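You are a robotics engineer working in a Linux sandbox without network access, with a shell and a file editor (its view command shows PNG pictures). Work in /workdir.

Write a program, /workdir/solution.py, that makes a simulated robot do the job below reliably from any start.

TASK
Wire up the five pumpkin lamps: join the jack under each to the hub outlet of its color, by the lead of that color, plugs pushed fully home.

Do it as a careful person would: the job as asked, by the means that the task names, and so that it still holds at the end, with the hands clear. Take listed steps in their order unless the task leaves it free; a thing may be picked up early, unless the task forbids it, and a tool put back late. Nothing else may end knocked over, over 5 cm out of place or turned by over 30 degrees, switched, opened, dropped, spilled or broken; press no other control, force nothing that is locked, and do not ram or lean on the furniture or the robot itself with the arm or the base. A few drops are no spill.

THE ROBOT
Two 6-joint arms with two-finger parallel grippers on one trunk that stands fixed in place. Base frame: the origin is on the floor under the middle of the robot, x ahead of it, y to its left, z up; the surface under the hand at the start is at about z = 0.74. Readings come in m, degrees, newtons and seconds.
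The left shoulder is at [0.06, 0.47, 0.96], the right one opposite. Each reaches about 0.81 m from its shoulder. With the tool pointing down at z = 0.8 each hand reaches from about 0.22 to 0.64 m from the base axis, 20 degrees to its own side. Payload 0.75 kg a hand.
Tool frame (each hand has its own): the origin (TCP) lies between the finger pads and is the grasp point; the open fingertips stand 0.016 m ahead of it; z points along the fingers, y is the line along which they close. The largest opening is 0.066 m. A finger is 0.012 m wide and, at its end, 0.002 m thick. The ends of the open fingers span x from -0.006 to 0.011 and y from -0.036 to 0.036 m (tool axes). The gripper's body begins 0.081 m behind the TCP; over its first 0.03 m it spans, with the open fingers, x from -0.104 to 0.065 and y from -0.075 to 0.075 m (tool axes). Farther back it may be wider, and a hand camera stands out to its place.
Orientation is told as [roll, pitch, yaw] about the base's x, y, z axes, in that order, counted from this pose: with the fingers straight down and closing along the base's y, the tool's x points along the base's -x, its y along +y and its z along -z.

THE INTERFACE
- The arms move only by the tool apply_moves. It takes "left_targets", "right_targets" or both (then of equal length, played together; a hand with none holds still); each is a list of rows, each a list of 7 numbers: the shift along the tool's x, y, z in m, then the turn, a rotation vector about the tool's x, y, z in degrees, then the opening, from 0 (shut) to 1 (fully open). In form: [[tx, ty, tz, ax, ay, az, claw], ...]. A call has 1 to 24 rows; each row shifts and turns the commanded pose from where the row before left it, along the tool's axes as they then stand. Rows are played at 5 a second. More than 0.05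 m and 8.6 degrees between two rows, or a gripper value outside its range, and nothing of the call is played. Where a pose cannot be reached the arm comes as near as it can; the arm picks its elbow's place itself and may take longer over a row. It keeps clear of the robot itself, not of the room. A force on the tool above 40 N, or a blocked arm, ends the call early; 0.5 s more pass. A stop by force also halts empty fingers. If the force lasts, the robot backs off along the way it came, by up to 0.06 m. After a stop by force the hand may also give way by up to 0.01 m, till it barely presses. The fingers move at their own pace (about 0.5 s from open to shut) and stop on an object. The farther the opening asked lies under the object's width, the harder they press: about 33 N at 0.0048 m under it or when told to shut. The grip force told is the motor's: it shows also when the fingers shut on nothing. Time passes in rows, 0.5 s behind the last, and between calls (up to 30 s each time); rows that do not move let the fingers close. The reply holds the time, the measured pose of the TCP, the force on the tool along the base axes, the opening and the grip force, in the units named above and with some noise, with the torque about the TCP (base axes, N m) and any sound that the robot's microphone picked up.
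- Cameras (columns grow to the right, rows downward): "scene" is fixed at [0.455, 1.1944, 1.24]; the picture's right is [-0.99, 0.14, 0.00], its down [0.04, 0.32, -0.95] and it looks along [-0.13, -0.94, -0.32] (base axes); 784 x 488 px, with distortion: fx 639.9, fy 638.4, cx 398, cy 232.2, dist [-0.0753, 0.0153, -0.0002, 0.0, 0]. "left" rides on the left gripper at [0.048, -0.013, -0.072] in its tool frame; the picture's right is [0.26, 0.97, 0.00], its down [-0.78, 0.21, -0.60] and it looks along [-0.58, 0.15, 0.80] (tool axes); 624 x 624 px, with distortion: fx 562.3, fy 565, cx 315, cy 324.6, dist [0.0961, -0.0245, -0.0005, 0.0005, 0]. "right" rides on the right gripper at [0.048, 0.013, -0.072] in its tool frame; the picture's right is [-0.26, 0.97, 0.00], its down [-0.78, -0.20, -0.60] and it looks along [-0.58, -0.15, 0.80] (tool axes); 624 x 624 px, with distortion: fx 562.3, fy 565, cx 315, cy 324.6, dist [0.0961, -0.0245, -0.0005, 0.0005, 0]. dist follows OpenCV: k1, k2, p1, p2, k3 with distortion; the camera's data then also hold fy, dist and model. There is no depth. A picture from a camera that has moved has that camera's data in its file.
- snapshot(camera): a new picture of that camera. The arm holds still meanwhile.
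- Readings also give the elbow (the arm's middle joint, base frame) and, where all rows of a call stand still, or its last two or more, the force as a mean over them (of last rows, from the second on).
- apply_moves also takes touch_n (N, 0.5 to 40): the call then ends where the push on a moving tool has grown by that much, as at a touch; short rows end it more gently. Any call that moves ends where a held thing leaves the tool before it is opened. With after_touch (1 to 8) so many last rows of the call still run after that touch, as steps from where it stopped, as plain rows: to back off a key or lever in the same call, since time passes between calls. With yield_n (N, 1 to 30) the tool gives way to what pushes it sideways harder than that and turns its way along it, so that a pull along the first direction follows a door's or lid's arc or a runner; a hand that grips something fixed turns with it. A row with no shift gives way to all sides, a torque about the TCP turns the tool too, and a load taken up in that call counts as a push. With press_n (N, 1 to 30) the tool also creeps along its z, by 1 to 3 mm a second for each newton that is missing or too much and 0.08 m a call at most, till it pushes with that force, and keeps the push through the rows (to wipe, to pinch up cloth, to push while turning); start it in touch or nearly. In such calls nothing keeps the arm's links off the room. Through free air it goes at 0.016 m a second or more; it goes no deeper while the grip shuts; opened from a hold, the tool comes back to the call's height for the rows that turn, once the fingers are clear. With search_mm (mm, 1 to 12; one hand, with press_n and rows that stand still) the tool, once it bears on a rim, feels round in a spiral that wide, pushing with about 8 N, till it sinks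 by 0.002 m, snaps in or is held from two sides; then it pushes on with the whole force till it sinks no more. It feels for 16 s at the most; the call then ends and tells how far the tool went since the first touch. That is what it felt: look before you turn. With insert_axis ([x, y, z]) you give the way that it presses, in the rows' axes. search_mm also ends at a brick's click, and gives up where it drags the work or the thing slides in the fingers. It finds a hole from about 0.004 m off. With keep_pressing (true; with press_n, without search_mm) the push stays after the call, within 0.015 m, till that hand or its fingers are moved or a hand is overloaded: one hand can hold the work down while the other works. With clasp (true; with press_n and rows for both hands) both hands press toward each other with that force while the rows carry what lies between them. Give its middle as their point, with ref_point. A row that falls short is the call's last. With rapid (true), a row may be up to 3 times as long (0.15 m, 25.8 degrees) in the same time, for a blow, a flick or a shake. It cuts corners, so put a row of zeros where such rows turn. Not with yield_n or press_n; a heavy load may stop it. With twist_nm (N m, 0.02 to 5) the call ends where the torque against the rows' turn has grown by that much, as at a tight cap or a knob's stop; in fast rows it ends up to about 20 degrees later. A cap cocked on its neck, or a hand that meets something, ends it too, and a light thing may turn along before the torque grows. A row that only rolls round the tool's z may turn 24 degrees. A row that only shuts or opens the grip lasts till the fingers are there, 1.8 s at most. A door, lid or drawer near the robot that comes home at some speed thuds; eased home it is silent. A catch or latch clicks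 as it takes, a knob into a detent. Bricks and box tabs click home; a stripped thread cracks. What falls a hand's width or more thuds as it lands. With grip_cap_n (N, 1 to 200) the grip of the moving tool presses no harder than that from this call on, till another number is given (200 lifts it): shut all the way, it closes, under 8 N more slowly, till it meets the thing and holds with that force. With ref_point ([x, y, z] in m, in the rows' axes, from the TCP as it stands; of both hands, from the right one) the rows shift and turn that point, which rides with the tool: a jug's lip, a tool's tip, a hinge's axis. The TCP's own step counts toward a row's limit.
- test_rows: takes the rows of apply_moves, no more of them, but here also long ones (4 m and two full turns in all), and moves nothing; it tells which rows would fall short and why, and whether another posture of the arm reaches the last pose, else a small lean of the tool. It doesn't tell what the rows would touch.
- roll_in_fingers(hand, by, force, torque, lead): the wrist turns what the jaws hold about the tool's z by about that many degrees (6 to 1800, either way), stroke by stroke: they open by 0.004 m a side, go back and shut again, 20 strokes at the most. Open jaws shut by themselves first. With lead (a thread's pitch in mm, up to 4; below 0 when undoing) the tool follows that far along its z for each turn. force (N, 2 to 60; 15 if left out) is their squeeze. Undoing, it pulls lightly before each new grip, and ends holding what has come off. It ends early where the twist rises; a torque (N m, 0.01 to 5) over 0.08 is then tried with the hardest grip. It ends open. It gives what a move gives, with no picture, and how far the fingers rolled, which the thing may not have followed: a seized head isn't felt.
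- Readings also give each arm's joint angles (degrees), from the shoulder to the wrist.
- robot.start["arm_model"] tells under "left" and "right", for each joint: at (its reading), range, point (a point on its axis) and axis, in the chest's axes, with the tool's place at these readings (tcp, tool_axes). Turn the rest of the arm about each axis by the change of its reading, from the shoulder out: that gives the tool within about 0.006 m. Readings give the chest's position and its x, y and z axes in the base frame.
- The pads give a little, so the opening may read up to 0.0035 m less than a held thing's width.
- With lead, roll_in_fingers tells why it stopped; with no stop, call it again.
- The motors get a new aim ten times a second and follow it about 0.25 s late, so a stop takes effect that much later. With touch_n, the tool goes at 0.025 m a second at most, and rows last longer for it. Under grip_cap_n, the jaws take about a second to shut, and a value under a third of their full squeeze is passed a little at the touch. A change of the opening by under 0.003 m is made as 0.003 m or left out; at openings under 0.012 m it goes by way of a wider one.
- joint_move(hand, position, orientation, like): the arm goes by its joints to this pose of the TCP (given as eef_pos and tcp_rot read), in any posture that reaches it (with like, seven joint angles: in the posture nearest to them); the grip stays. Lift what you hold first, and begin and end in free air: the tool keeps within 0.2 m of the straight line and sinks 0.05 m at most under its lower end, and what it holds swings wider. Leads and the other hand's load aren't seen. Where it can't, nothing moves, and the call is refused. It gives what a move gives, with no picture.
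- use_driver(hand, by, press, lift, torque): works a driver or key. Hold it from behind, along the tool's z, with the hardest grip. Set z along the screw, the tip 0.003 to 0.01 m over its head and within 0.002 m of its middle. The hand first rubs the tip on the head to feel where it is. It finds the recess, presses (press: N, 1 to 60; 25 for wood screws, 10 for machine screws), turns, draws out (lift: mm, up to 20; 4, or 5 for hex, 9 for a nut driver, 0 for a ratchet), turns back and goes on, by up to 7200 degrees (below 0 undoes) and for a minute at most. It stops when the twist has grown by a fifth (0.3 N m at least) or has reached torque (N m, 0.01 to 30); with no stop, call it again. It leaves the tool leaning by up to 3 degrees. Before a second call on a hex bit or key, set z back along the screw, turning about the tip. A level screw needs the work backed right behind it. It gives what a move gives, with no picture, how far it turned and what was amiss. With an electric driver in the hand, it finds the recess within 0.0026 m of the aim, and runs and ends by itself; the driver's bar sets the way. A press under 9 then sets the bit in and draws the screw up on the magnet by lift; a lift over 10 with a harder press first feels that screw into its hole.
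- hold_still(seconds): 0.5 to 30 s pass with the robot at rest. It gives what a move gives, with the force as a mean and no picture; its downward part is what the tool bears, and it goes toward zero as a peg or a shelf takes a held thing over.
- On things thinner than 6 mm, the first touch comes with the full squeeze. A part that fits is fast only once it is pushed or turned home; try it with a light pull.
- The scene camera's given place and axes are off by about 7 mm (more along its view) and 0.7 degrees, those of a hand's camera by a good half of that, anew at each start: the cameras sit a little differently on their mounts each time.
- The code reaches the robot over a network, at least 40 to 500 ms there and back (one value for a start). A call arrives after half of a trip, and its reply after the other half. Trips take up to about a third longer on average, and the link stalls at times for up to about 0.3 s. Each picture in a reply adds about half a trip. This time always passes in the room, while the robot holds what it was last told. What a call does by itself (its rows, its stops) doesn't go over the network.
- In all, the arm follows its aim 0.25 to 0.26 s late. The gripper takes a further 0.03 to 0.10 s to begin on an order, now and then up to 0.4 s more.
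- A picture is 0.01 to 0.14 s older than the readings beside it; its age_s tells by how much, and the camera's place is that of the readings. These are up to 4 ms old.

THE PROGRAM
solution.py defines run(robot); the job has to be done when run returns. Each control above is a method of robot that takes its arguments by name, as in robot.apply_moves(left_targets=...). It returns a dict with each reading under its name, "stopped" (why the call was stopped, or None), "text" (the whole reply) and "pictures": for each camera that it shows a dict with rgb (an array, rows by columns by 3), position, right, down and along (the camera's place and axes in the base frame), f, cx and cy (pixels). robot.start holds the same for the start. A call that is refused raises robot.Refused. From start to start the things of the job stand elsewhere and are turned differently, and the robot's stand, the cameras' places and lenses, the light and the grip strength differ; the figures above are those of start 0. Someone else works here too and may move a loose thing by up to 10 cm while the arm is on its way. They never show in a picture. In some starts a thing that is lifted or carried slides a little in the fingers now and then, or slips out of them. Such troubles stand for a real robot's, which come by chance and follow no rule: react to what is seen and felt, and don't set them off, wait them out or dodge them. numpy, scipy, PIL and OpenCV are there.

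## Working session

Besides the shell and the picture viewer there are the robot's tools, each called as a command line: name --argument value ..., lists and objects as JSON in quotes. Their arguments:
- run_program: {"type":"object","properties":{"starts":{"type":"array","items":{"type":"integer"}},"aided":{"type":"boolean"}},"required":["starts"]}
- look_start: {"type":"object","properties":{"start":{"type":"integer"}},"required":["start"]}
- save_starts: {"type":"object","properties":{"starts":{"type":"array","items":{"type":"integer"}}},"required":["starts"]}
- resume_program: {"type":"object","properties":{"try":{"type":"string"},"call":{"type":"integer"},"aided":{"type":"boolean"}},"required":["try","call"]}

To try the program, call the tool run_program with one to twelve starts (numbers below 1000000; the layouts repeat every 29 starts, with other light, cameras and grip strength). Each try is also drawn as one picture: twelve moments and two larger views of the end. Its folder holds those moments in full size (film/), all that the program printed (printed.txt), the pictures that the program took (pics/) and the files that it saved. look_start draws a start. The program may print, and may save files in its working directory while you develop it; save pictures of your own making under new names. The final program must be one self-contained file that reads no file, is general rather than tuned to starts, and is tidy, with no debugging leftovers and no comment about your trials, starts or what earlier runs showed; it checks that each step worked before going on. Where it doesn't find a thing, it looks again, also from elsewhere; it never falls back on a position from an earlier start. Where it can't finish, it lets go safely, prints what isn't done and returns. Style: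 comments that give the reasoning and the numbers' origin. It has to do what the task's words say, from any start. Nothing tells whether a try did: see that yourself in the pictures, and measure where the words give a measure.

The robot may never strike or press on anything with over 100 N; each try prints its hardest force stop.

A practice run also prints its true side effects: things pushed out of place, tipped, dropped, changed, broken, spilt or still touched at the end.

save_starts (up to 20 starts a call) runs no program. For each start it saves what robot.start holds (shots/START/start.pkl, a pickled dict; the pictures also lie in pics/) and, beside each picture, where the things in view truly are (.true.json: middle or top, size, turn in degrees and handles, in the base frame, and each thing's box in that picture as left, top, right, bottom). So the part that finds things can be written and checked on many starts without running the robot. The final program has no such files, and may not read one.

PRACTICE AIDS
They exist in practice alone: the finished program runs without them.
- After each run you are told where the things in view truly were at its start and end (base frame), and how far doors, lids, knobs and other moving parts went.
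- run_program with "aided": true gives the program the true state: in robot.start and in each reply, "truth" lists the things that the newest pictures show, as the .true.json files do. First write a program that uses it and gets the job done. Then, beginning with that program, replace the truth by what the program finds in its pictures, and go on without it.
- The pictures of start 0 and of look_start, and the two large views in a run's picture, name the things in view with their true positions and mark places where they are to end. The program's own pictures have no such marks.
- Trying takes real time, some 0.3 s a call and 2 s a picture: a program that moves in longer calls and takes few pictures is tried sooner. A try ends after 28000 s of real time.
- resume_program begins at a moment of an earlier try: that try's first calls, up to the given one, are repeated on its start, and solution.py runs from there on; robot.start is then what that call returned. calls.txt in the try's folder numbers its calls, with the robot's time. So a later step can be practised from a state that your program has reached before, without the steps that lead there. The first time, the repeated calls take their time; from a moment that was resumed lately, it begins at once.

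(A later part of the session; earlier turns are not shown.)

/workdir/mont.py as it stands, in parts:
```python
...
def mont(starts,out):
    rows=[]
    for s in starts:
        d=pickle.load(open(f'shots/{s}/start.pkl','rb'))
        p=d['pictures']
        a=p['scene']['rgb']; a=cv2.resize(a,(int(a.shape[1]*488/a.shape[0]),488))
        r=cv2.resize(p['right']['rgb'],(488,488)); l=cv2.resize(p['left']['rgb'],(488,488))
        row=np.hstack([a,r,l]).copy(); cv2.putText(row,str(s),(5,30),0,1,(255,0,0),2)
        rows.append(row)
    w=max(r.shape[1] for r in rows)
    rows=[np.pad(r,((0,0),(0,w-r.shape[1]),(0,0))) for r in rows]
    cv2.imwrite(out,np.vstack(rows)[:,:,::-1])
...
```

View /workdir/viz/m1.png

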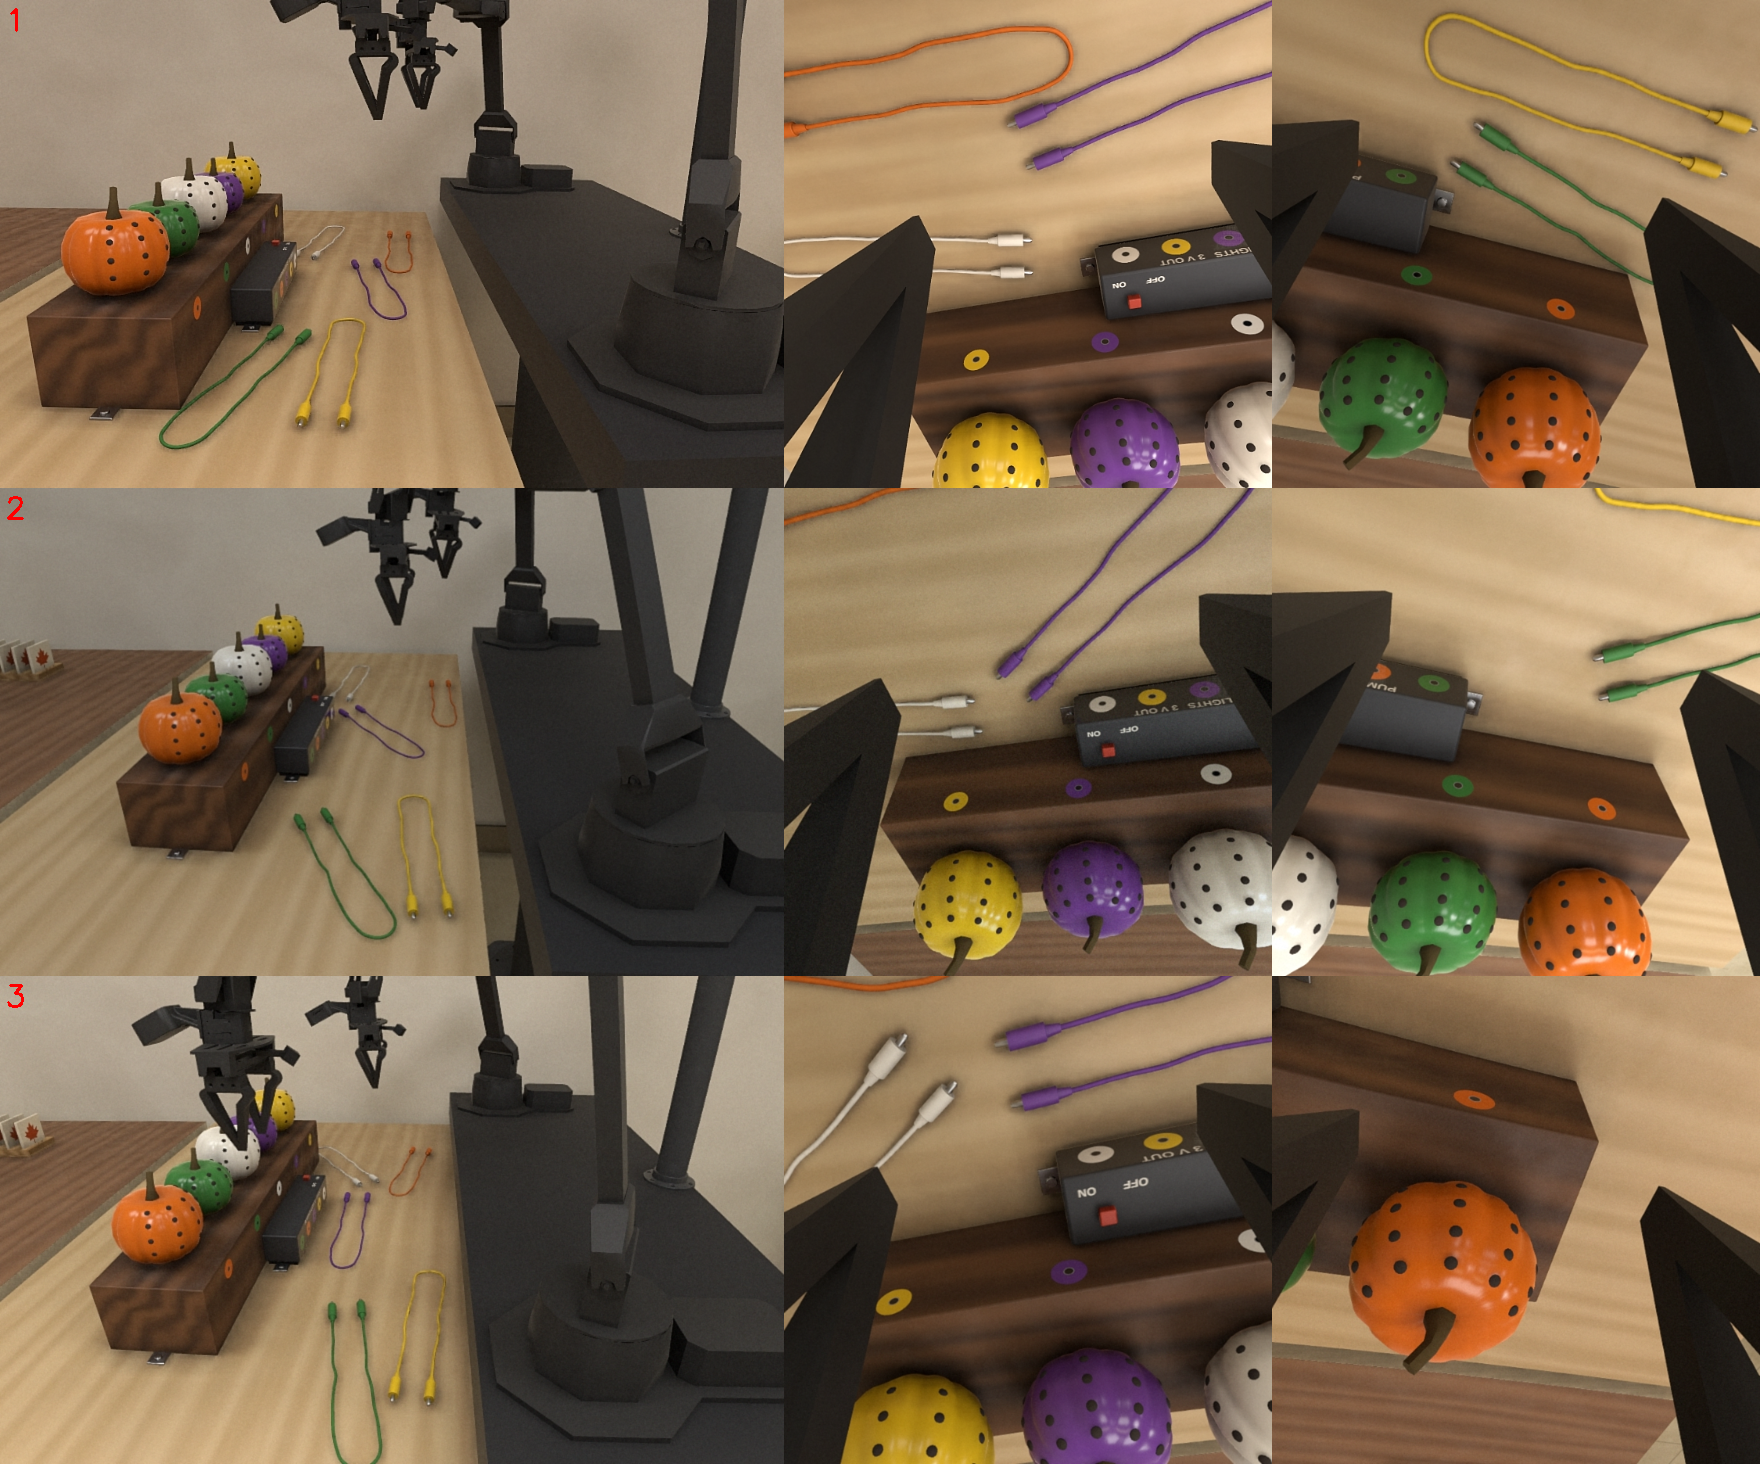

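View /workdir/viz/m2.png

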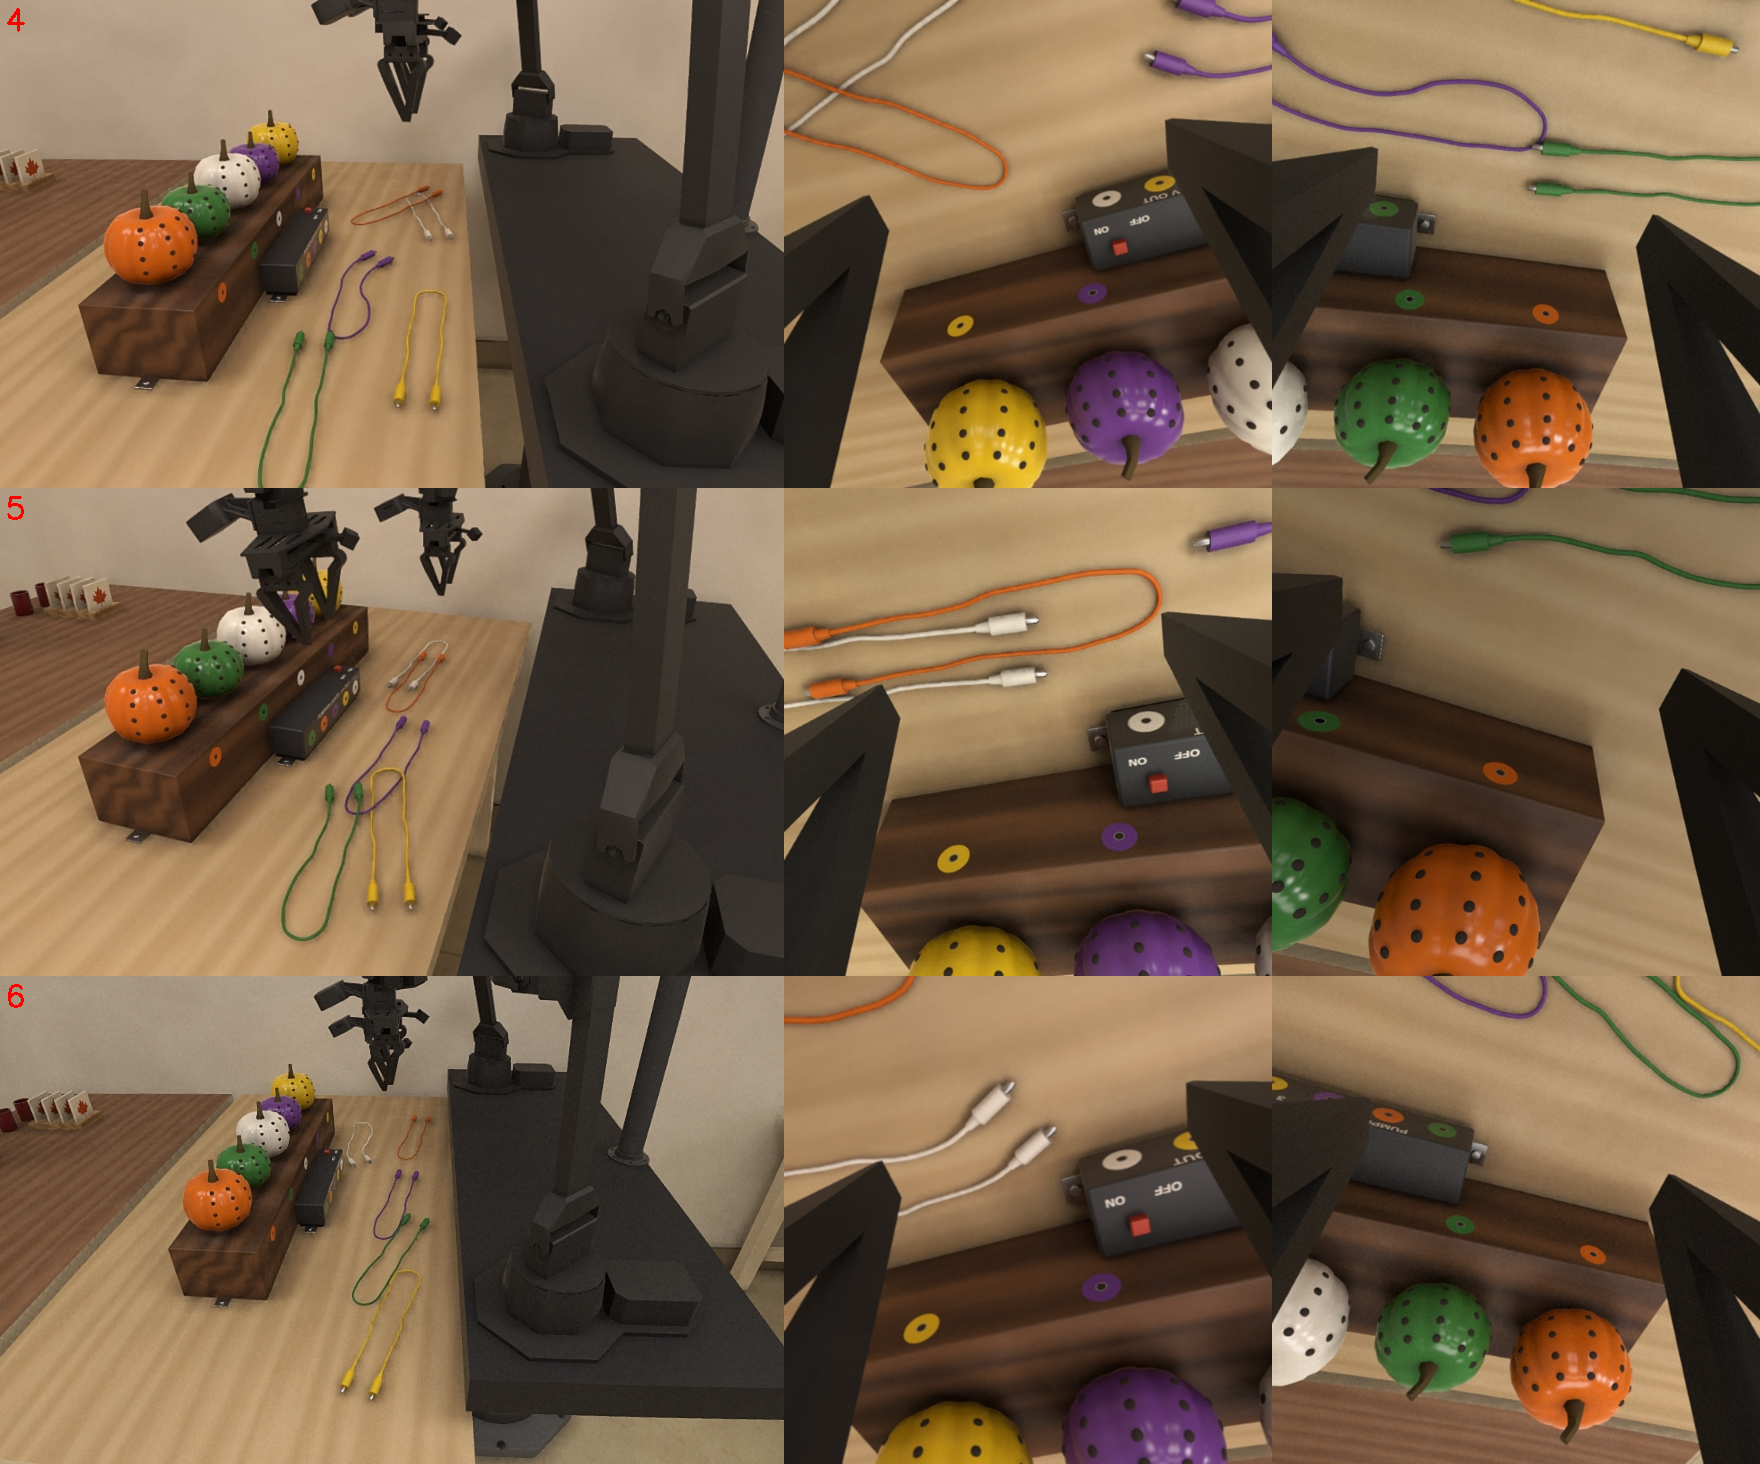

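```bash
cd /workdir; cat > stats.py <<'E'
import json, pickle, numpy as np, cv2
col={'orange':(0,128,255),'green':(0,160,0),'white':(200,200,200),'purple':(160,0,128),'yellow':(0,220,220)}
tiles=[]
for s in range(29):
    t=json.load(open(f'shots/{s}/pics/000_scene.true.json'))['things']
    d=pickle.load(open(f'shots/{s}/start.pkl','rb'))
    sw=[x for x in t if 'switch' in x['name']]
    print(s,sw[0]['centre'] if sw else None,sw[0]['axis'] if sw else None,sw[0]['now'] if sw else None,d['left_eef_pos'],d['right_eef_pos'],d['chest position'],np.round(d['pictures']['scene']['position'],2),d['pictures']['left']['f'],d['pictures']['left']['rgb'].shape, len(t), [x['name'] for x in t if 'lead' not in x['name'] and 'switch' not in x['name']])
    im=np.full((220,440,3),40,np.uint8)
    P=lambda p:(int(220-p[1]*400),int(220-(p[0]-0.1)*400))
    for x in t:
        c=col.get(x['name'].split()[0],(0,0,255))
        if 'corners' in x: cv2.polylines(im,[np.array([P(p) for p in x['corners']])],True,c,1)
        else: cv2.circle(im,P(x['centre']),3,c,-1)
    cv2.putText(im,str(s),(5,20),0,0.6,(255,255,255),1)
    cv2.rectangle(im,(0,0),(439,219),(90,90,90))
    tiles.append(im)
tiles+= [np.zeros_like(im)]*3
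cv2.imwrite('viz/lay.png',np.vstack([np.hstack(tiles[i*4:i*4+4]) for i in range(8)]))
E
python3 stats.py
```

```text
0 [0.523, -0.096, 0.802] [0.0, -1.0, 0.0] 0.012 [0.3148, 0.1637, 1.0925] [0.3305, -0.1227, 1.0207] [-0.0001, 0.0001, 0.96] [0.46 1.19 1.24] 562.3 (624, 624, 3) 16 []
1 [0.523, -0.046, 0.802] [0.0, -1.0, 0.0] 0.012 [0.3531, 0.2242, 1.0511] [0.2754, -0.0864, 1.0512] [-0.0, -0.0, 0.9603] [0.34 0.91 1.07] 562.3 (624, 624, 3) 16 []
2 [0.523, -0.096, 0.802] [0.0, -1.0, 0.0] 0.012 [0.3358, 0.1113, 1.0282] [0.2663, -0.1116, 1.0653] [-0.0, 0.0001, 0.9598] [0.27 0.93 1.2 ] 562.3 (624, 624, 3) 16 []
3 [0.473, -0.046, 0.802] [0.0, -1.0, 0.0] 0.012 [0.4414, 0.3144, 1.0247] [0.3431, -0.0812, 0.9932] [-0.0, 0.0001, 0.96] [0.23 0.89 1.22] 562.3 (624, 624, 3) 16 []
4 [0.523, -0.096, 0.802] [0.0, -1.0, 0.0] 0.012 [0.3098, 0.172, 1.0542] [0.33, -0.1264, 1.0547] [-0.0002, 0.0, 0.9599] [0.26 0.85 1.18] 562.3 (624, 624, 3) 16 []
5 [0.523, -0.046, 0.802] [0.0, -1.0, 0.0] 0.012 [0.4044, 0.2907, 1.0187] [0.3403, -0.0909, 0.9706] [0.0, 0.0002, 0.96] [0.13 0.84 1.23] 562.3 (624, 624, 3) 16 []
6 [0.473, -0.046, 0.802] [0.0, -1.0, 0.0] 0.012 [0.3053, 0.1801, 1.0754] [0.3408, -0.0879, 0.9701] [0.0, -0.0, 0.96] [0.24 0.97 1.32] 562.3 (624, 624, 3) 16 []
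7 [0.473, -0.146, 0.802] [0.0, -1.0, 0.0] 0.012 [0.2755, 0.0908, 1.0723] [0.368, -0.1978, 1.0021] [-0.0001, 0.0, 0.9599] [0.53 1.52 1.5 ] 562.3 (624, 624, 3) 14 []
8 [0.523, -0.146, 0.802] [0.0, -1.0, 0.0] 0.012 [0.3465, 0.0673, 0.9959] [0.2937, -0.1977, 1.0946] [-0.0001, 0.0002, 0.9601] [0.18 0.8  1.13] 562.3 (624, 624, 3) 16 []
9 [0.523, -0.096, 0.802] [0.0, -1.0, 0.0] 0.012 [0.2607, 0.1271, 1.0937] [0.2732, -0.0919, 1.065] [0.0, 0.0002, 0.9601] [0.17 0.87 1.22] 562.3 (624, 624, 3) 16 []
10 [0.523, -0.096, 0.802] [0.0, -1.0, 0.0] 0.012 [0.274, 0.0949, 1.0845] [0.2711, -0.1018, 1.0848] [0.0002, -0.0001, 0.9601] [0.42 0.81 1.25] 562.3 (624, 624, 3) 16 []
11 [0.523, -0.146, 0.802] [0.0, -1.0, 0.0] 0.012 [0.3419, 0.0849, 1.0048] [0.3987, -0.2681, 1.0273] [-0.0001, -0.0, 0.9599] [0.06 1.14 1.14] 562.3 (624, 624, 3) 16 []
12 [0.523, -0.096, 0.802] [0.0, -1.0, 0.0] 0.012 [0.3169, 0.1583, 1.0672] [0.3122, -0.1661, 1.0641] [0.0, -0.0, 0.96] [0.22 0.85 1.2 ] 562.3 (624, 624, 3) 16 []
13 [0.523, -0.196, 0.802] [0.0, -1.0, 0.0] 0.012 [0.343, 0.0825, 0.9699] [0.4173, -0.3046, 1.0583] [-0.0001, 0.0001, 0.96] [0.09 0.79 1.19] 562.3 (624, 624, 3) 16 []
14 [0.523, -0.046, 0.802] [0.0, -1.0, 0.0] 0.012 [0.3038, 0.1824, 1.0683] [0.2719, -0.0975, 1.0848] [-0.0002, 0.0, 0.96] [0.16 0.92 1.28] 562.3 (624, 624, 3) 16 []
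15 [0.523, -0.096, 0.802] [0.0, -1.0, 0.0] 0.012 [0.2627, 0.1235, 1.0835] [0.3716, -0.1897, 1.0098] [-0.0, -0.0001, 0.96] [0.37 1.2  1.25] 562.3 (624, 624, 3) 16 []
16 [0.473, -0.196, 0.802] [0.0, -1.0, 0.0] 0.012 [0.3487, 0.0509, 0.9693] [0.3663, -0.2662, 1.0543] [0.0001, -0.0001, 0.9601] [0.37 0.78 1.16] 562.3 (624, 624, 3) 16 []
17 [0.523, -0.046, 0.802] [0.0, -1.0, 0.0] 0.012 [0.3875, 0.29, 1.0141] [0.3402, -0.0894, 1.0118] [0.0001, -0.0001, 0.96] [0.01 1.27 1.21] 562.3 (624, 624, 3) 16 []
18 [0.523, -0.146, 0.802] [0.0, -1.0, 0.0] 0.012 [0.3434, 0.0841, 1.0222] [0.3059, -0.1782, 1.0698] [-0.0001, -0.0, 0.9599] [0.13 0.81 1.27] 562.3 (624, 624, 3) 16 []
19 [0.523, -0.046, 0.802] [0.0, -1.0, 0.0] 0.012 [0.3711, 0.2639, 1.0063] [0.2737, -0.0933, 1.0703] [0.0001, 0.0, 0.9599] [0.11 1.58 1.6 ] 562.3 (624, 624, 3) 16 []
20 [0.523, -0.046, 0.802] [0.0, -1.0, 0.0] 0.012 [0.3606, 0.2116, 1.0182] [0.2828, -0.0559, 1.048] [0.0, 0.0, 0.96] [0.07 0.91 1.3 ] 562.3 (624, 624, 3) 16 []
21 [0.523, -0.146, 0.802] [0.0, -1.0, 0.0] 0.012 [0.2761, 0.0871, 1.0663] [0.4195, -0.2663, 1.0073] [0.0, 0.0001, 0.96] [0.39 1.09 1.37] 562.3 (624, 624, 3) 16 []
22 [0.523, -0.046, 0.802] [0.0, -1.0, 0.0] 0.012 [0.3537, 0.2222, 1.0097] [0.3394, -0.0954, 1.0123] [0.0, -0.0001, 0.9599] [0.07 0.93 1.07] 562.3 (624, 624, 3) 16 []
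23 [0.523, -0.096, 0.802] [0.0, -1.0, 0.0] 0.012 [0.3923, 0.1405, 0.9702] [0.3282, -0.1296, 1.0254] [0.0, 0.0, 0.9602] [0.31 0.8  1.29] 562.3 (624, 624, 3) 16 []
24 [0.523, -0.096, 0.802] [0.0, -1.0, 0.0] 0.012 [0.3198, 0.1524, 1.0666] [0.2662, -0.1124, 1.0654] [0.0, 0.0002, 0.9599] [0.26 0.99 1.14] 562.3 (624, 624, 3) 16 []
25 [0.473, -0.046, 0.802] [0.0, -1.0, 0.0] 0.012 [0.3714, 0.1907, 1.0181] [0.3439, -0.0751, 0.9703] [0.0001, 0.0001, 0.9601] [0.15 1.01 1.14] 562.3 (624, 624, 3) 16 []
26 [0.523, -0.096, 0.802] [0.0, -1.0, 0.0] 0.012 [0.3659, 0.2024, 1.0234] [0.2622, -0.122, 1.0743] [0.0, 0.0, 0.9599] [0.3  0.91 1.1 ] 562.3 (624, 624, 3) 16 []
27 [0.523, -0.146, 0.802] [0.0, -1.0, 0.0] 0.012 [0.3377, 0.1018, 0.9706] [0.4443, -0.2853, 1.0001] [0.0001, 0.0001, 0.96] [0.13 0.8  1.07] 562.3 (624, 624, 3) 16 []
28 [0.523, -0.096, 0.802] [0.0, -1.0, 0.0] 0.012 [0.3717, 0.1906, 1.0171] [0.3154, -0.1593, 1.0384] [0.0, 0.0003, 0.96] [0.24 0.83 1.06] 562.3 (624, 624, 3) 16 []
```

View /workdir/viz/lay.png

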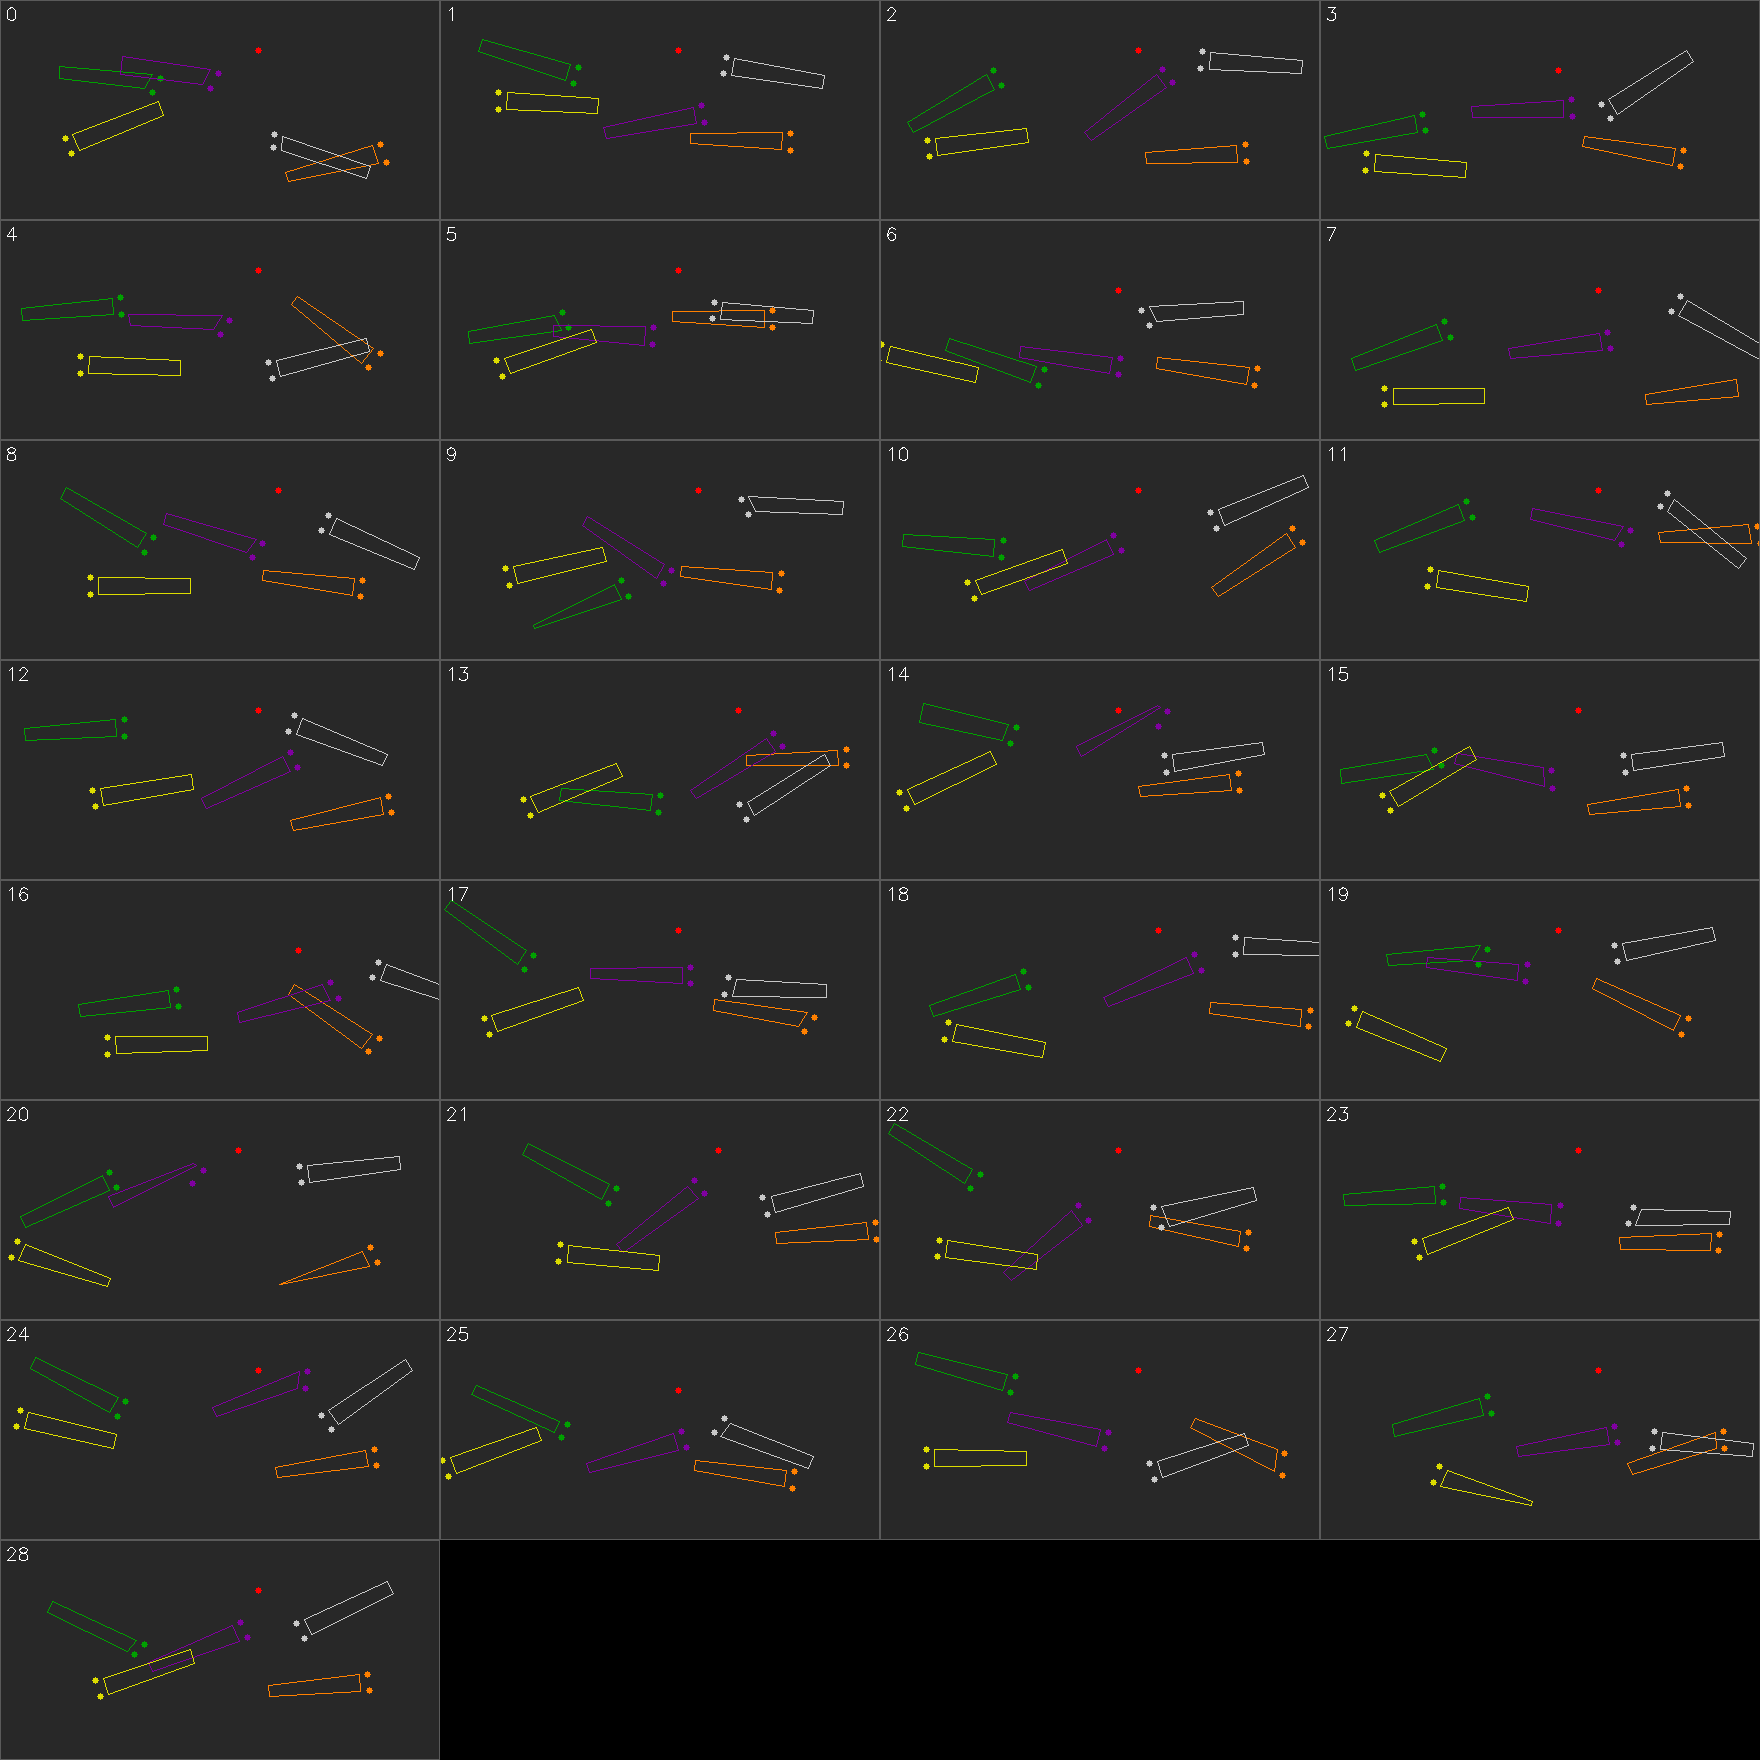

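```bash
cd /workdir; cat > solution.py <<'E'
import numpy as np, time, os, pickle, sys
from scipy.spatial.transform import Rotation as Rot
R0=np.diag([-1.,1,-1])
def rpy(r): return Rot.from_euler('xyz',r,degrees=True).as_matrix()@R0
def rows_to(p0,Ra,p1,Rb,claw,step=0.04,ang=8):
    rv=Rot.from_matrix(Ra.T@Rb).as_rotvec()
    n=int(max(1,np.ceil(np.linalg.norm(p1-p0)/step),np.ceil(np.degrees(np.linalg.norm(rv))/ang)))
    rows=[]
    for i in range(n):
        R=Ra@Rot.from_rotvec(rv*i/n).as_matrix()
        rows.append([*map(float,R.T@(p1-p0)/n),*map(float,np.degrees(rv)/n),claw])
    return rows
def run(robot):
    print(os.getcwd(), os.listdir('.'), [m for m in dir(robot) if not m.startswith('_')])
    s=robot.start
    cmd={h:(np.array(s[h+'_eef_pos']),rpy(s[h+'_tcp_rot'])) for h in('left','right')}
    log=[]
    def go(h,p,r,claw=1.0):
        p=np.array(p,float);R=rpy(r)
        rows=rows_to(*cmd[h],p,R,claw)
        t=time.time()
        o=robot.apply_moves(**{h+'_targets':rows}); cmd[h]=(p,R)
        print('GO',h,p,r,len(rows),'->',o['time'],o[h+'_eef_pos'],o[h+'_tcp_rot'],o[h+'_contact_force'],o[h+'_joint angles'],o['stopped'],list(o['pictures']),round(time.time()-t,2))
        return o
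    def snap(h):
        t=time.time()
        o=robot.snapshot(camera=h); log.append(o); print('snap',o['time'],o.get(h+'_eef_pos'),o.get(h+'_tcp_rot'),round(time.time()-t,2)); return o
    o=go('right',*[cmd['right'][0],s['right_tcp_rot']]); print(o['text'])
    o=go('right',*[cmd['right'][0],s['right_tcp_rot']])
    o=go('right',*[cmd['right'][0],s['right_tcp_rot']])
    print(robot.test_rows(right_targets=[[0.5,0,0.5,0,0,0,1]]))
    go('left',[0.3,0.3,1.0],[0,0,0])
    go('right',[0.3,-0.0,0.95],[0,-20,0]); print(snap('right')['text'])
    go('right',[0.33,-0.0,0.85],[0,-25,0]); snap('right')
    go('right',[0.40,-0.05,0.82],[0,-25,0]); snap('right')
    go('right',[0.40,0.03,0.82],[0,-25,0]); snap('right')
    go('right',[0.44,-0.05,0.79],[0,-25,0],0.18); snap('right'); snap('scene')
    go('right',[0.42,-0.18,0.84],[0,-25,0],1); snap('right')
    go('right',[0.35,-0.15,0.95],[0,0,0],1); snap('right')
    go('right',[0.35,-0.15,0.95],[0,20,0],1); snap('right')
    pickle.dump(log,open('log.pkl','wb'))
E
```

```text
(no output)
```

run_program --starts '[1]' --aided true

```text
start 1: the program crashed; ended at 5 s after 7 calls; force stops 0; side effects: none; picture: runs/003_start1/film.png
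truly, at the start (base frame, m): orange lead middle [0.301, -0.183, 0.742]; orange lead plug middle [0.275, -0.325, 0.746], turned 176.0 degrees; orange lead plug middle [0.317, -0.327, 0.746], turned 174.0 degrees; green lead middle [0.506, 0.347, 0.742]; green lead plug middle [0.442, 0.217, 0.746], turned -5.0 degrees; green lead plug middle [0.482, 0.204, 0.746], turned 156.0 degrees; white lead middle [0.461, -0.303, 0.742]; white lead plug middle [0.466, -0.159, 0.746], turned 11.0 degrees; white lead plug middle [0.507, -0.166, 0.746], turned 164.0 degrees; purple lead middle [0.338, 0.033, 0.742]; purple lead plug middle [0.345, -0.111, 0.746], turned -172.0 degrees; purple lead plug middle [0.386, -0.103, 0.746], turned -173.0 degrees; yellow lead middle [0.39, 0.261, 0.742]; yellow lead plug middle [0.377, 0.405, 0.746], turned 173.0 degrees; yellow lead plug middle [0.419, 0.403, 0.746], turned 173.0 degrees; battery hub switch middle [0.523, -0.046, 0.802], slid to 0.012 (shut 0.0, open 0.012)
truly, at the end (base frame, m): orange lead middle [0.301, -0.183, 0.742]; orange lead plug middle [0.275, -0.325, 0.746], turned 176.0 degrees; orange lead plug middle [0.317, -0.327, 0.746], turned 174.0 degrees; green lead middle [0.506, 0.347, 0.742]; green lead plug middle [0.442, 0.217, 0.746], turned -5.0 degrees; green lead plug middle [0.482, 0.204, 0.746], turned 156.0 degrees; white lead middle [0.461, -0.303, 0.742]; white lead plug middle [0.466, -0.159, 0.746], turned 11.0 degrees; white lead plug middle [0.507, -0.166, 0.746], turned 164.0 degrees; purple lead middle [0.338, 0.033, 0.742]; purple lead plug middle [0.345, -0.111, 0.746], turned -172.0 degrees; purple lead plug middle [0.386, -0.103, 0.746], turned -173.0 degrees; yellow lead middle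 [0.39, 0.261, 0.742]; yellow lead plug middle [0.377, 0.405, 0.746], turned 173.0 degrees; yellow lead plug middle [0.419, 0.403, 0.746], turned 173.0 degrees; battery hub switch middle [0.523, -0.046, 0.802], slid to 0.012 (shut 0.0, open 0.012)
truly, parts that move: battery hub switch slides from 0 (shut) to 12 (open) mm: 12 at the start, 12 to 12 on the way, 12 at the end
, 'top_z': 0.746}, {'name': 'white lead plug', 'centre': [0.466, -0.159, 0.746], 'size': [0.012, 0.012, 0.046], 'yaw': 11.0, 'tilt': 90, 'foot_top_z': [0.74, 0.752]}, {'name': 'white lead plug', 'centre': [0.507, -0.166, 0.746], 'size': [0.012, 0.012, 0.046], 'yaw': 164.0, 'tilt': 90, 'foot_top_z': [0.74, 0.752]}, {'name': 'purple lead', 'centre': [0.338, 0.033, 0.742], 'corners': [[0.331, 0.141, 0.742], [0.305, 0.135, 0.742], [0.341, -0.091, 0.746], [0.382, -0.083, 0.746]], 'top_z': 0.746}, {'name': 'purple lead plug', 'centre': [0.345, -0.111, 0.746], 'size': [0.012, 0.012, 0.046], 'yaw': -172.0, 'tilt': 90, 'foot_top_z': [0.74, 0.753]}, {'name': 'purple lead plug', 'centre': [0.386, -0.103, 0.746], 'size': [0.012, 0.012, 0.046], 'yaw': -173.0, 'tilt': 90, 'foot_top_z': [0.74, 0.753]}, {'name': 'yellow lead', 'centre': [0.39, 0.261, 0.742], 'corners': [[0.376, 0.384, 0.746], [0.367, 0.156, 0.742], [0.403, 0.154, 0.742], [0.418, 0.382, 0.746]], 'top_z': 0.746}, {'name': 'yellow lead plug', 'centre': [0.377, 0.405, 0.746], 'size': [0.012, 0.012, 0.046], 'yaw': 173.0, 'tilt': 90, 'foot_top_z': [0.74, 0.753]}, {'name': 'yellow lead plug', 'centre': [0.419, 0.403, 0.746], 'size': [0.012, 0.012, 0.046], 'yaw': 173.0, 'tilt': 90, 'foot_top_z': [0.74, 0.753]}, {'name': 'battery hub switch', 'centre': [0.523, -0.046, 0.802], 'handles': [[0.523, -0.046, 0.804]], 'moves': 'slides', 'axis': [0.0, -1.0, 0.0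], 'now': 0.012, 'shut_open': [0.0, 0.012]}], 'pictures': {}}
GO left [0.3 0.3 1. ] [0, 0, 0] 3 -> 3.7 [0.2978, 0.2964, 0.9997] [0.0, 0.1, 0.1] [2.9, -3.4, 1.2] [36.1, -10.8, 0.0, 113.6, 0.1, 77.3, 36.1] None [] 0.3
GO right [ 0.3  -0.    0.95] [0, -20, 0] 4 -> 5.1 [0.2979, -0.0022, 0.9513] [-0.6, -19.5, 0.0] [-2.2, -7.7, -2.5] [70.0, 30.6, 0.0, 68.6, -19.1, 75.3, 74.0] None [] 0.35
Traceback (most recent call last):
  File "solution.py", line 33, in run
    go('right',[0.3,-0.0,0.95],[0,-20,0]); print(snap('right')['text'])
                                                 ~~~~^^^^^^^^^
  File "solution.py", line 27, in snap
    o=robot.snapshot(camera=h); log.append(o); print('snap',o['time'],o.get(h+'_eef_pos'),o.get(h+'_tcp_rot'),round(time.time()-t,2)); return o
                                                            ~^^^^^^^^
KeyError: 'time'
```

```bash
cd /workdir; ls -R runs | head -40; cut -c1-420 runs/003_start1/printed.txt; cat runs/003_start1/calls.txt | cut -c1-300
```

```text
runs:
003_start1

runs/003_start1:
calls.txt
film
film.png
pics
printed.txt
solution.py

runs/003_start1/film:
00_0s.png
01_0s.png
02_0s.png
03_5s.png
04_5s.png
05_5s.png
06_5s.png
07_5s.png
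08_5s.png
09_5s.png
10_5s.png
11_5s.png

runs/003_start1/pics:
000_left.json
000_left.png
000_right.json
000_right.png
000_scene.json
000_scene.png
008_right.json
008_right.png
/workdir/runs/003_start1 ['.link', 'solution.py', 'printed.txt', 'pics'] ['Refused', 'start']
GO right [ 0.2754 -0.0864  1.0512] [-1.0, 0.5, 0.3] 1 -> 0.8 [0.2751, -0.0869, 1.0512] [-1.1, 0.6, 0.3] [-1.5, -1.5, -0.6] [60.7, 17.0, 0.0, 69.0, 0.0, 95.3, 60.3] None [] 0.23
time: 0.8
left_eef_pos: [0.3535, 0.2239, 1.0511]
left_tcp_rot: [0.5, 0.7, -0.2]
left_contact_force: [0.7, 0.0, 1.0]
left_mean force: [0.58, -0.6, 0.42]
left_ft_torque: [0.07, -0.02, 0.0]
left_width: 0.066
left_grasp_force: 0.3
left_joint angles: [40.0, 5.2, 0.0, 85.3, 0.1, 90.5, 39.7]
left_elbow: [0.1259, 0.4151, 1.2531]
right_eef_pos: [0.2751, -0.0869, 1.0512]
right_tcp_rot: [-1.1, 0.6, 0.3]
right_contact_force: [-1.5, -1.5, -0.6]
right_mean force: [-0.57, -0.62, -0.56]
right_ft_torque: [0.04, -0.01, -0.01]
right_width: 0.066
right_grasp_force: 0.0
right_joint angles: [60.7, 17.0, 0.0, 69.0, 0.0, 95.3, 60.3]
right_elbow: [0.131, -0.344, 1.23]
right joints allow a turn about the tool's z of: [110.0, -230.0]
chest position: [-0.0, -0.0, 0.9603]
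chest axes: [[1.0, 0.0, 0.0], [0.0, 1.0, 0.0], [0.0, 0.0, 1.0]]
GO right [ 0.2754 -0.0864  1.0512] [-1.0, 0.5, 0.3] 1 -> 1.6 [0.2751, -0.0869, 1.0512] [-1.1, 0.6, 0.3] [-0.4, -1.3, 0.0] [60.7, 17.0, 0.0, 69.0, 0.0, 95.3, 60.3] None [] 0.21
GO right [ 0.2754 -0.0864  1.0512] [-1.0, 0.5, 0.3] 1 -> 2.4 [0.2751, -0.0869, 1.0512] [-1.1, 0.6, 0.3] [-0.8, -0.7, -1.1] [60.7, 17.0, 0.0, 68.9, 0.0, 95.3, 60.3] None [] 0.21
{'stopped': None, 'text': "right hand would fall short: row 1 (row 1: the arm would meet the robot's body; short by 0.417 m and 0.0 degrees; no clear posture reaches the last pose from here)", 'right hand would fall short': "row 1 (row 1: the arm would meet the robot's body; short by 0.417 m and 0.0 degrees; no clear posture reaches the last pose from here)", 'truth': [{'name': 'orange lead', 'centre': [0.301, -0.183
GO left [0.3 0.3 1. ] [0, 0, 0] 3 -> 3.7 [0.2978, 0.2964, 0.9997] [0.0, 0.1, 0.1] [2.9, -3.4, 1.2] [36.1, -10.8, 0.0, 113.6, 0.1, 77.3, 36.1] None [] 0.3
GO right [ 0.3  -0.    0.95] [0, -20, 0] 4 -> 5.1 [0.2979, -0.0022, 0.9513] [-0.6, -19.5, 0.0] [-2.2, -7.7, -2.5] [70.0, 30.6, 0.0, 68.6, -19.1, 75.3, 74.0] None [] 0.35
Traceback (most recent call last):
  File "solution.py", line 33, in run
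    go('right',[0.3,-0.0,0.95],[0,-20,0]); print(snap('right')['text'])
                                                 ~~~~^^^^^^^^^
  File "solution.py", line 27, in snap
    o=robot.snapshot(camera=h); log.append(o); print('snap',o['time'],o.get(h+'_eef_pos'),o.get(h+'_tcp_rot'),round(time.time()-t,2)); return o
                                                            ~^^^^^^^^
KeyError: 'time'
1 0.8 s apply_moves
2 1.6 s apply_moves
3 2.4 s apply_moves
4 2.5 s test_rows
5 3.7 s apply_moves
6 5.1 s apply_moves
7 5.2 s snapshot
```

```bash
cd /workdir; python3 - <<'E'
s=open('solution.py').read()
s=s.replace("print('snap',o['time'],o.get(h+'_eef_pos'),o.get(h+'_tcp_rot'),round(time.time()-t,2))","print('snap',list(o),round(time.time()-t,2))")
s=s.replace("    print(robot.test_rows(right_targets=[[0.5,0,0.5,0,0,0,1]]))\n","")
s=s.replace("cmd[h]=(p,R)\n","cmd[h]=(p,R); log.append(o)\n")
open('solution.py','w').write(s)
E
```

```text
(no output)
```

run_program --starts '[1]'

```text
start 1: the program ran to its end; ended at 15 s after 21 calls; force stops 0; side effects: none; picture: runs/004_start1/film.png
truly, at the start (base frame, m): orange lead middle [0.301, -0.183, 0.742]; orange lead plug middle [0.275, -0.325, 0.746], turned 176.0 degrees; orange lead plug middle [0.317, -0.327, 0.746], turned 174.0 degrees; green lead middle [0.506, 0.347, 0.742]; green lead plug middle [0.442, 0.217, 0.746], turned -5.0 degrees; green lead plug middle [0.482, 0.204, 0.746], turned 156.0 degrees; white lead middle [0.461, -0.303, 0.742]; white lead plug middle [0.466, -0.159, 0.746], turned 11.0 degrees; white lead plug middle [0.507, -0.166, 0.746], turned 164.0 degrees; purple lead middle [0.338, 0.033, 0.742]; purple lead plug middle [0.345, -0.111, 0.746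], turned -172.0 degrees; purple lead plug middle [0.386, -0.103, 0.746], turned -173.0 degrees; yellow lead middle [0.39, 0.261, 0.742]; yellow lead plug middle [0.377, 0.405, 0.746], turned 173.0 degrees; yellow lead plug middle [0.419, 0.403, 0.746], turned 173.0 degrees; battery hub switch middle [0.523, -0.046, 0.802], slid to 0.012 (shut 0.0, open 0.012)
truly, at the end (base frame, m): orange lead middle [0.301, -0.183, 0.742]; orange lead plug middle [0.275, -0.325, 0.746], turned 176.0 degrees; orange lead plug middle [0.317, -0.327, 0.746], turned 174.0 degrees; green lead middle [0.506, 0.347, 0.742]; green lead plug middle [0.442, 0.217, 0.746], turned -5.0 degrees; green lead plug middle [0.482, 0.204, 0.746], turned 156.0 degrees; white lead middle [0.461, -0.303, 0.742]; white lead plug middle [0.466, -0.159, 0.746], turned 11.0 degrees; white lead plug middle [0.507, -0.166, 0.746], turned 164.0 degrees; purple lead middle [0.338, 0.033, 0.742]; purple lead plug middle [0.345, -0.111, 0.746], turned -172.0 degrees; purple lead plug middle [0.386, -0.103, 0.746], turned -173.0 degrees; yellow lead middle [0.39, 0.261, 0.742]; yellow lead plug middle [0.377, 0.405, 0.746], turned 173.0 degrees; yellow lead plug middle [0.419, 0.403, 0.746], turned 173.0 degrees; battery hub switch middle [0.523, -0.046, 0.802], slid to 0.012 (shut 0.0, open 0.012)
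truly, parts that move: battery hub switch slides from 0 (shut) to 12 (open) mm: 12 at the start, 12 to 12 on the way, 12 at the end
w: [0.131, -0.344, 1.23]
right joints allow a turn about the tool's z of: [110.0, -230.0]
chest position: [-0.0, -0.0, 0.9603]
chest axes: [[1.0, 0.0, 0.0], [0.0, 1.0, 0.0], [0.0, 0.0, 1.0]]
GO right [ 0.2754 -0.0864  1.0512] [-1.0, 0.5, 0.3] 1 -> 1.6 [0.2751, -0.0869, 1.0512] [-1.1, 0.6, 0.3] [-0.4, -1.3, 0.0] [60.7, 17.0, 0.0, 69.0, 0.0, 95.3, 60.3] None [] 0.29
GO right [ 0.2754 -0.0864  1.0512] [-1.0, 0.5, 0.3] 1 -> 2.4 [0.2751, -0.0869, 1.0512] [-1.1, 0.6, 0.3] [-0.8, -0.7, -1.1] [60.7, 17.0, 0.0, 68.9, 0.0, 95.3, 60.3] None [] 0.24
GO left [0.3 0.3 1. ] [0, 0, 0] 3 -> 3.6 [0.2982, 0.2962, 0.9991] [0.0, 0.3, 0.0] [3.0, -3.2, 1.1] [36.0, -10.6, 0.0, 113.5, 0.2, 77.4, 35.9] None [] 0.37
GO right [ 0.3  -0.    0.95] [0, -20, 0] 4 -> 5.0 [0.298, -0.0018, 0.9515] [-0.2, -19.5, -0.1] [-2.3, -7.7, -2.5] [69.9, 30.4, 0.0, 68.9, -18.9, 74.8, 74.0] None [] 0.44
snap ['stopped', 'text', 'taken', 'pictures'] 1.65
taken
GO right [ 0.33 -0.    0.85] [0, -25, 0] 3 -> 6.4 [0.3283, 0.0034, 0.8554] [0.3, -24.9, 0.4] [0.7, 0.3, 2.1] [68.7, 38.2, 0.0, 75.8, -27.0, 58.9, 80.9] None [] 0.34
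snap ['stopped', 'text', 'taken', 'pictures'] 0.61
GO right [ 0.4  -0.05  0.82] [0, -25, 0] 3 -> 7.7 [0.4002, -0.0467, 0.8256] [0.7, -25.0, -0.6] [0.7, 1.5, 1.7] [58.8, 38.6, 0.0, 81.5, -28.0, 49.5, 75.6] None [] 0.32
snap ['stopped', 'text', 'taken', 'pictures'] 0.55
GO right [0.4  0.03 0.82] [0, -25, 0] 2 -> 8.9 [0.399, 0.0268, 0.8215] [-0.3, -24.8, 0.2] [-3.7, -8.0, 0.3] [62.8, 52.3, 0.0, 55.7, -24.9, 62.6, 72.4] None [] 0.27
snap ['stopped', 'text', 'taken', 'pictures'] 0.53
GO right [ 0.44 -0.05  0.79] [0, -25, 0] 3 -> 10.3 [0.4401, -0.0501, 0.7793] [-0.4, -23.9, -0.5] [4.2, 7.3, -3.9] [54.7, 47.6, 0.0, 73.9, -26.9, 48.0, 71.5] None [] 0.36
snap ['stopped', 'text', 'taken', 'pictures'] 0.72
snap ['stopped', 'text', 'taken', 'pictures'] 0.55
GO right [ 0.42 -0.18  0.84] [0, -25, 0] 4 -> 12.0 [0.4189, -0.1789, 0.8355] [0.0, -24.4, -0.2] [3.9, 4.6, -1.9] [46.5, 23.3, 0.0, 107.1, -30.4, 36.3, 69.3] None [] 0.36
snap ['stopped', 'text', 'taken', 'pictures'] 0.52
GO right [ 0.35 -0.15  0.95] [0, 0, 0] 4 -> 13.6 [0.3508, -0.1542, 0.9402] [-0.5, 0.7, -0.3] [0.5, 0.5, -1.8] [47.3, 17.3, 0.0, 90.0, 0.2, 73.6, 47.5] None [] 0.37
snap ['stopped', 'text', 'taken', 'pictures'] 0.55
GO right [ 0.35 -0.15  0.95] [0, 20, 0] 3 -> 14.9 [0.3479, -0.1511, 0.951] [0.1, 20.0, 0.1] [-4.9, -5.0, -1.1] [41.8, 26.0, 0.0, 76.5, 13.3, 92.6, 40.6] None [] 0.31
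snap ['stopped', 'text', 'taken', 'pictures'] 0.55
```

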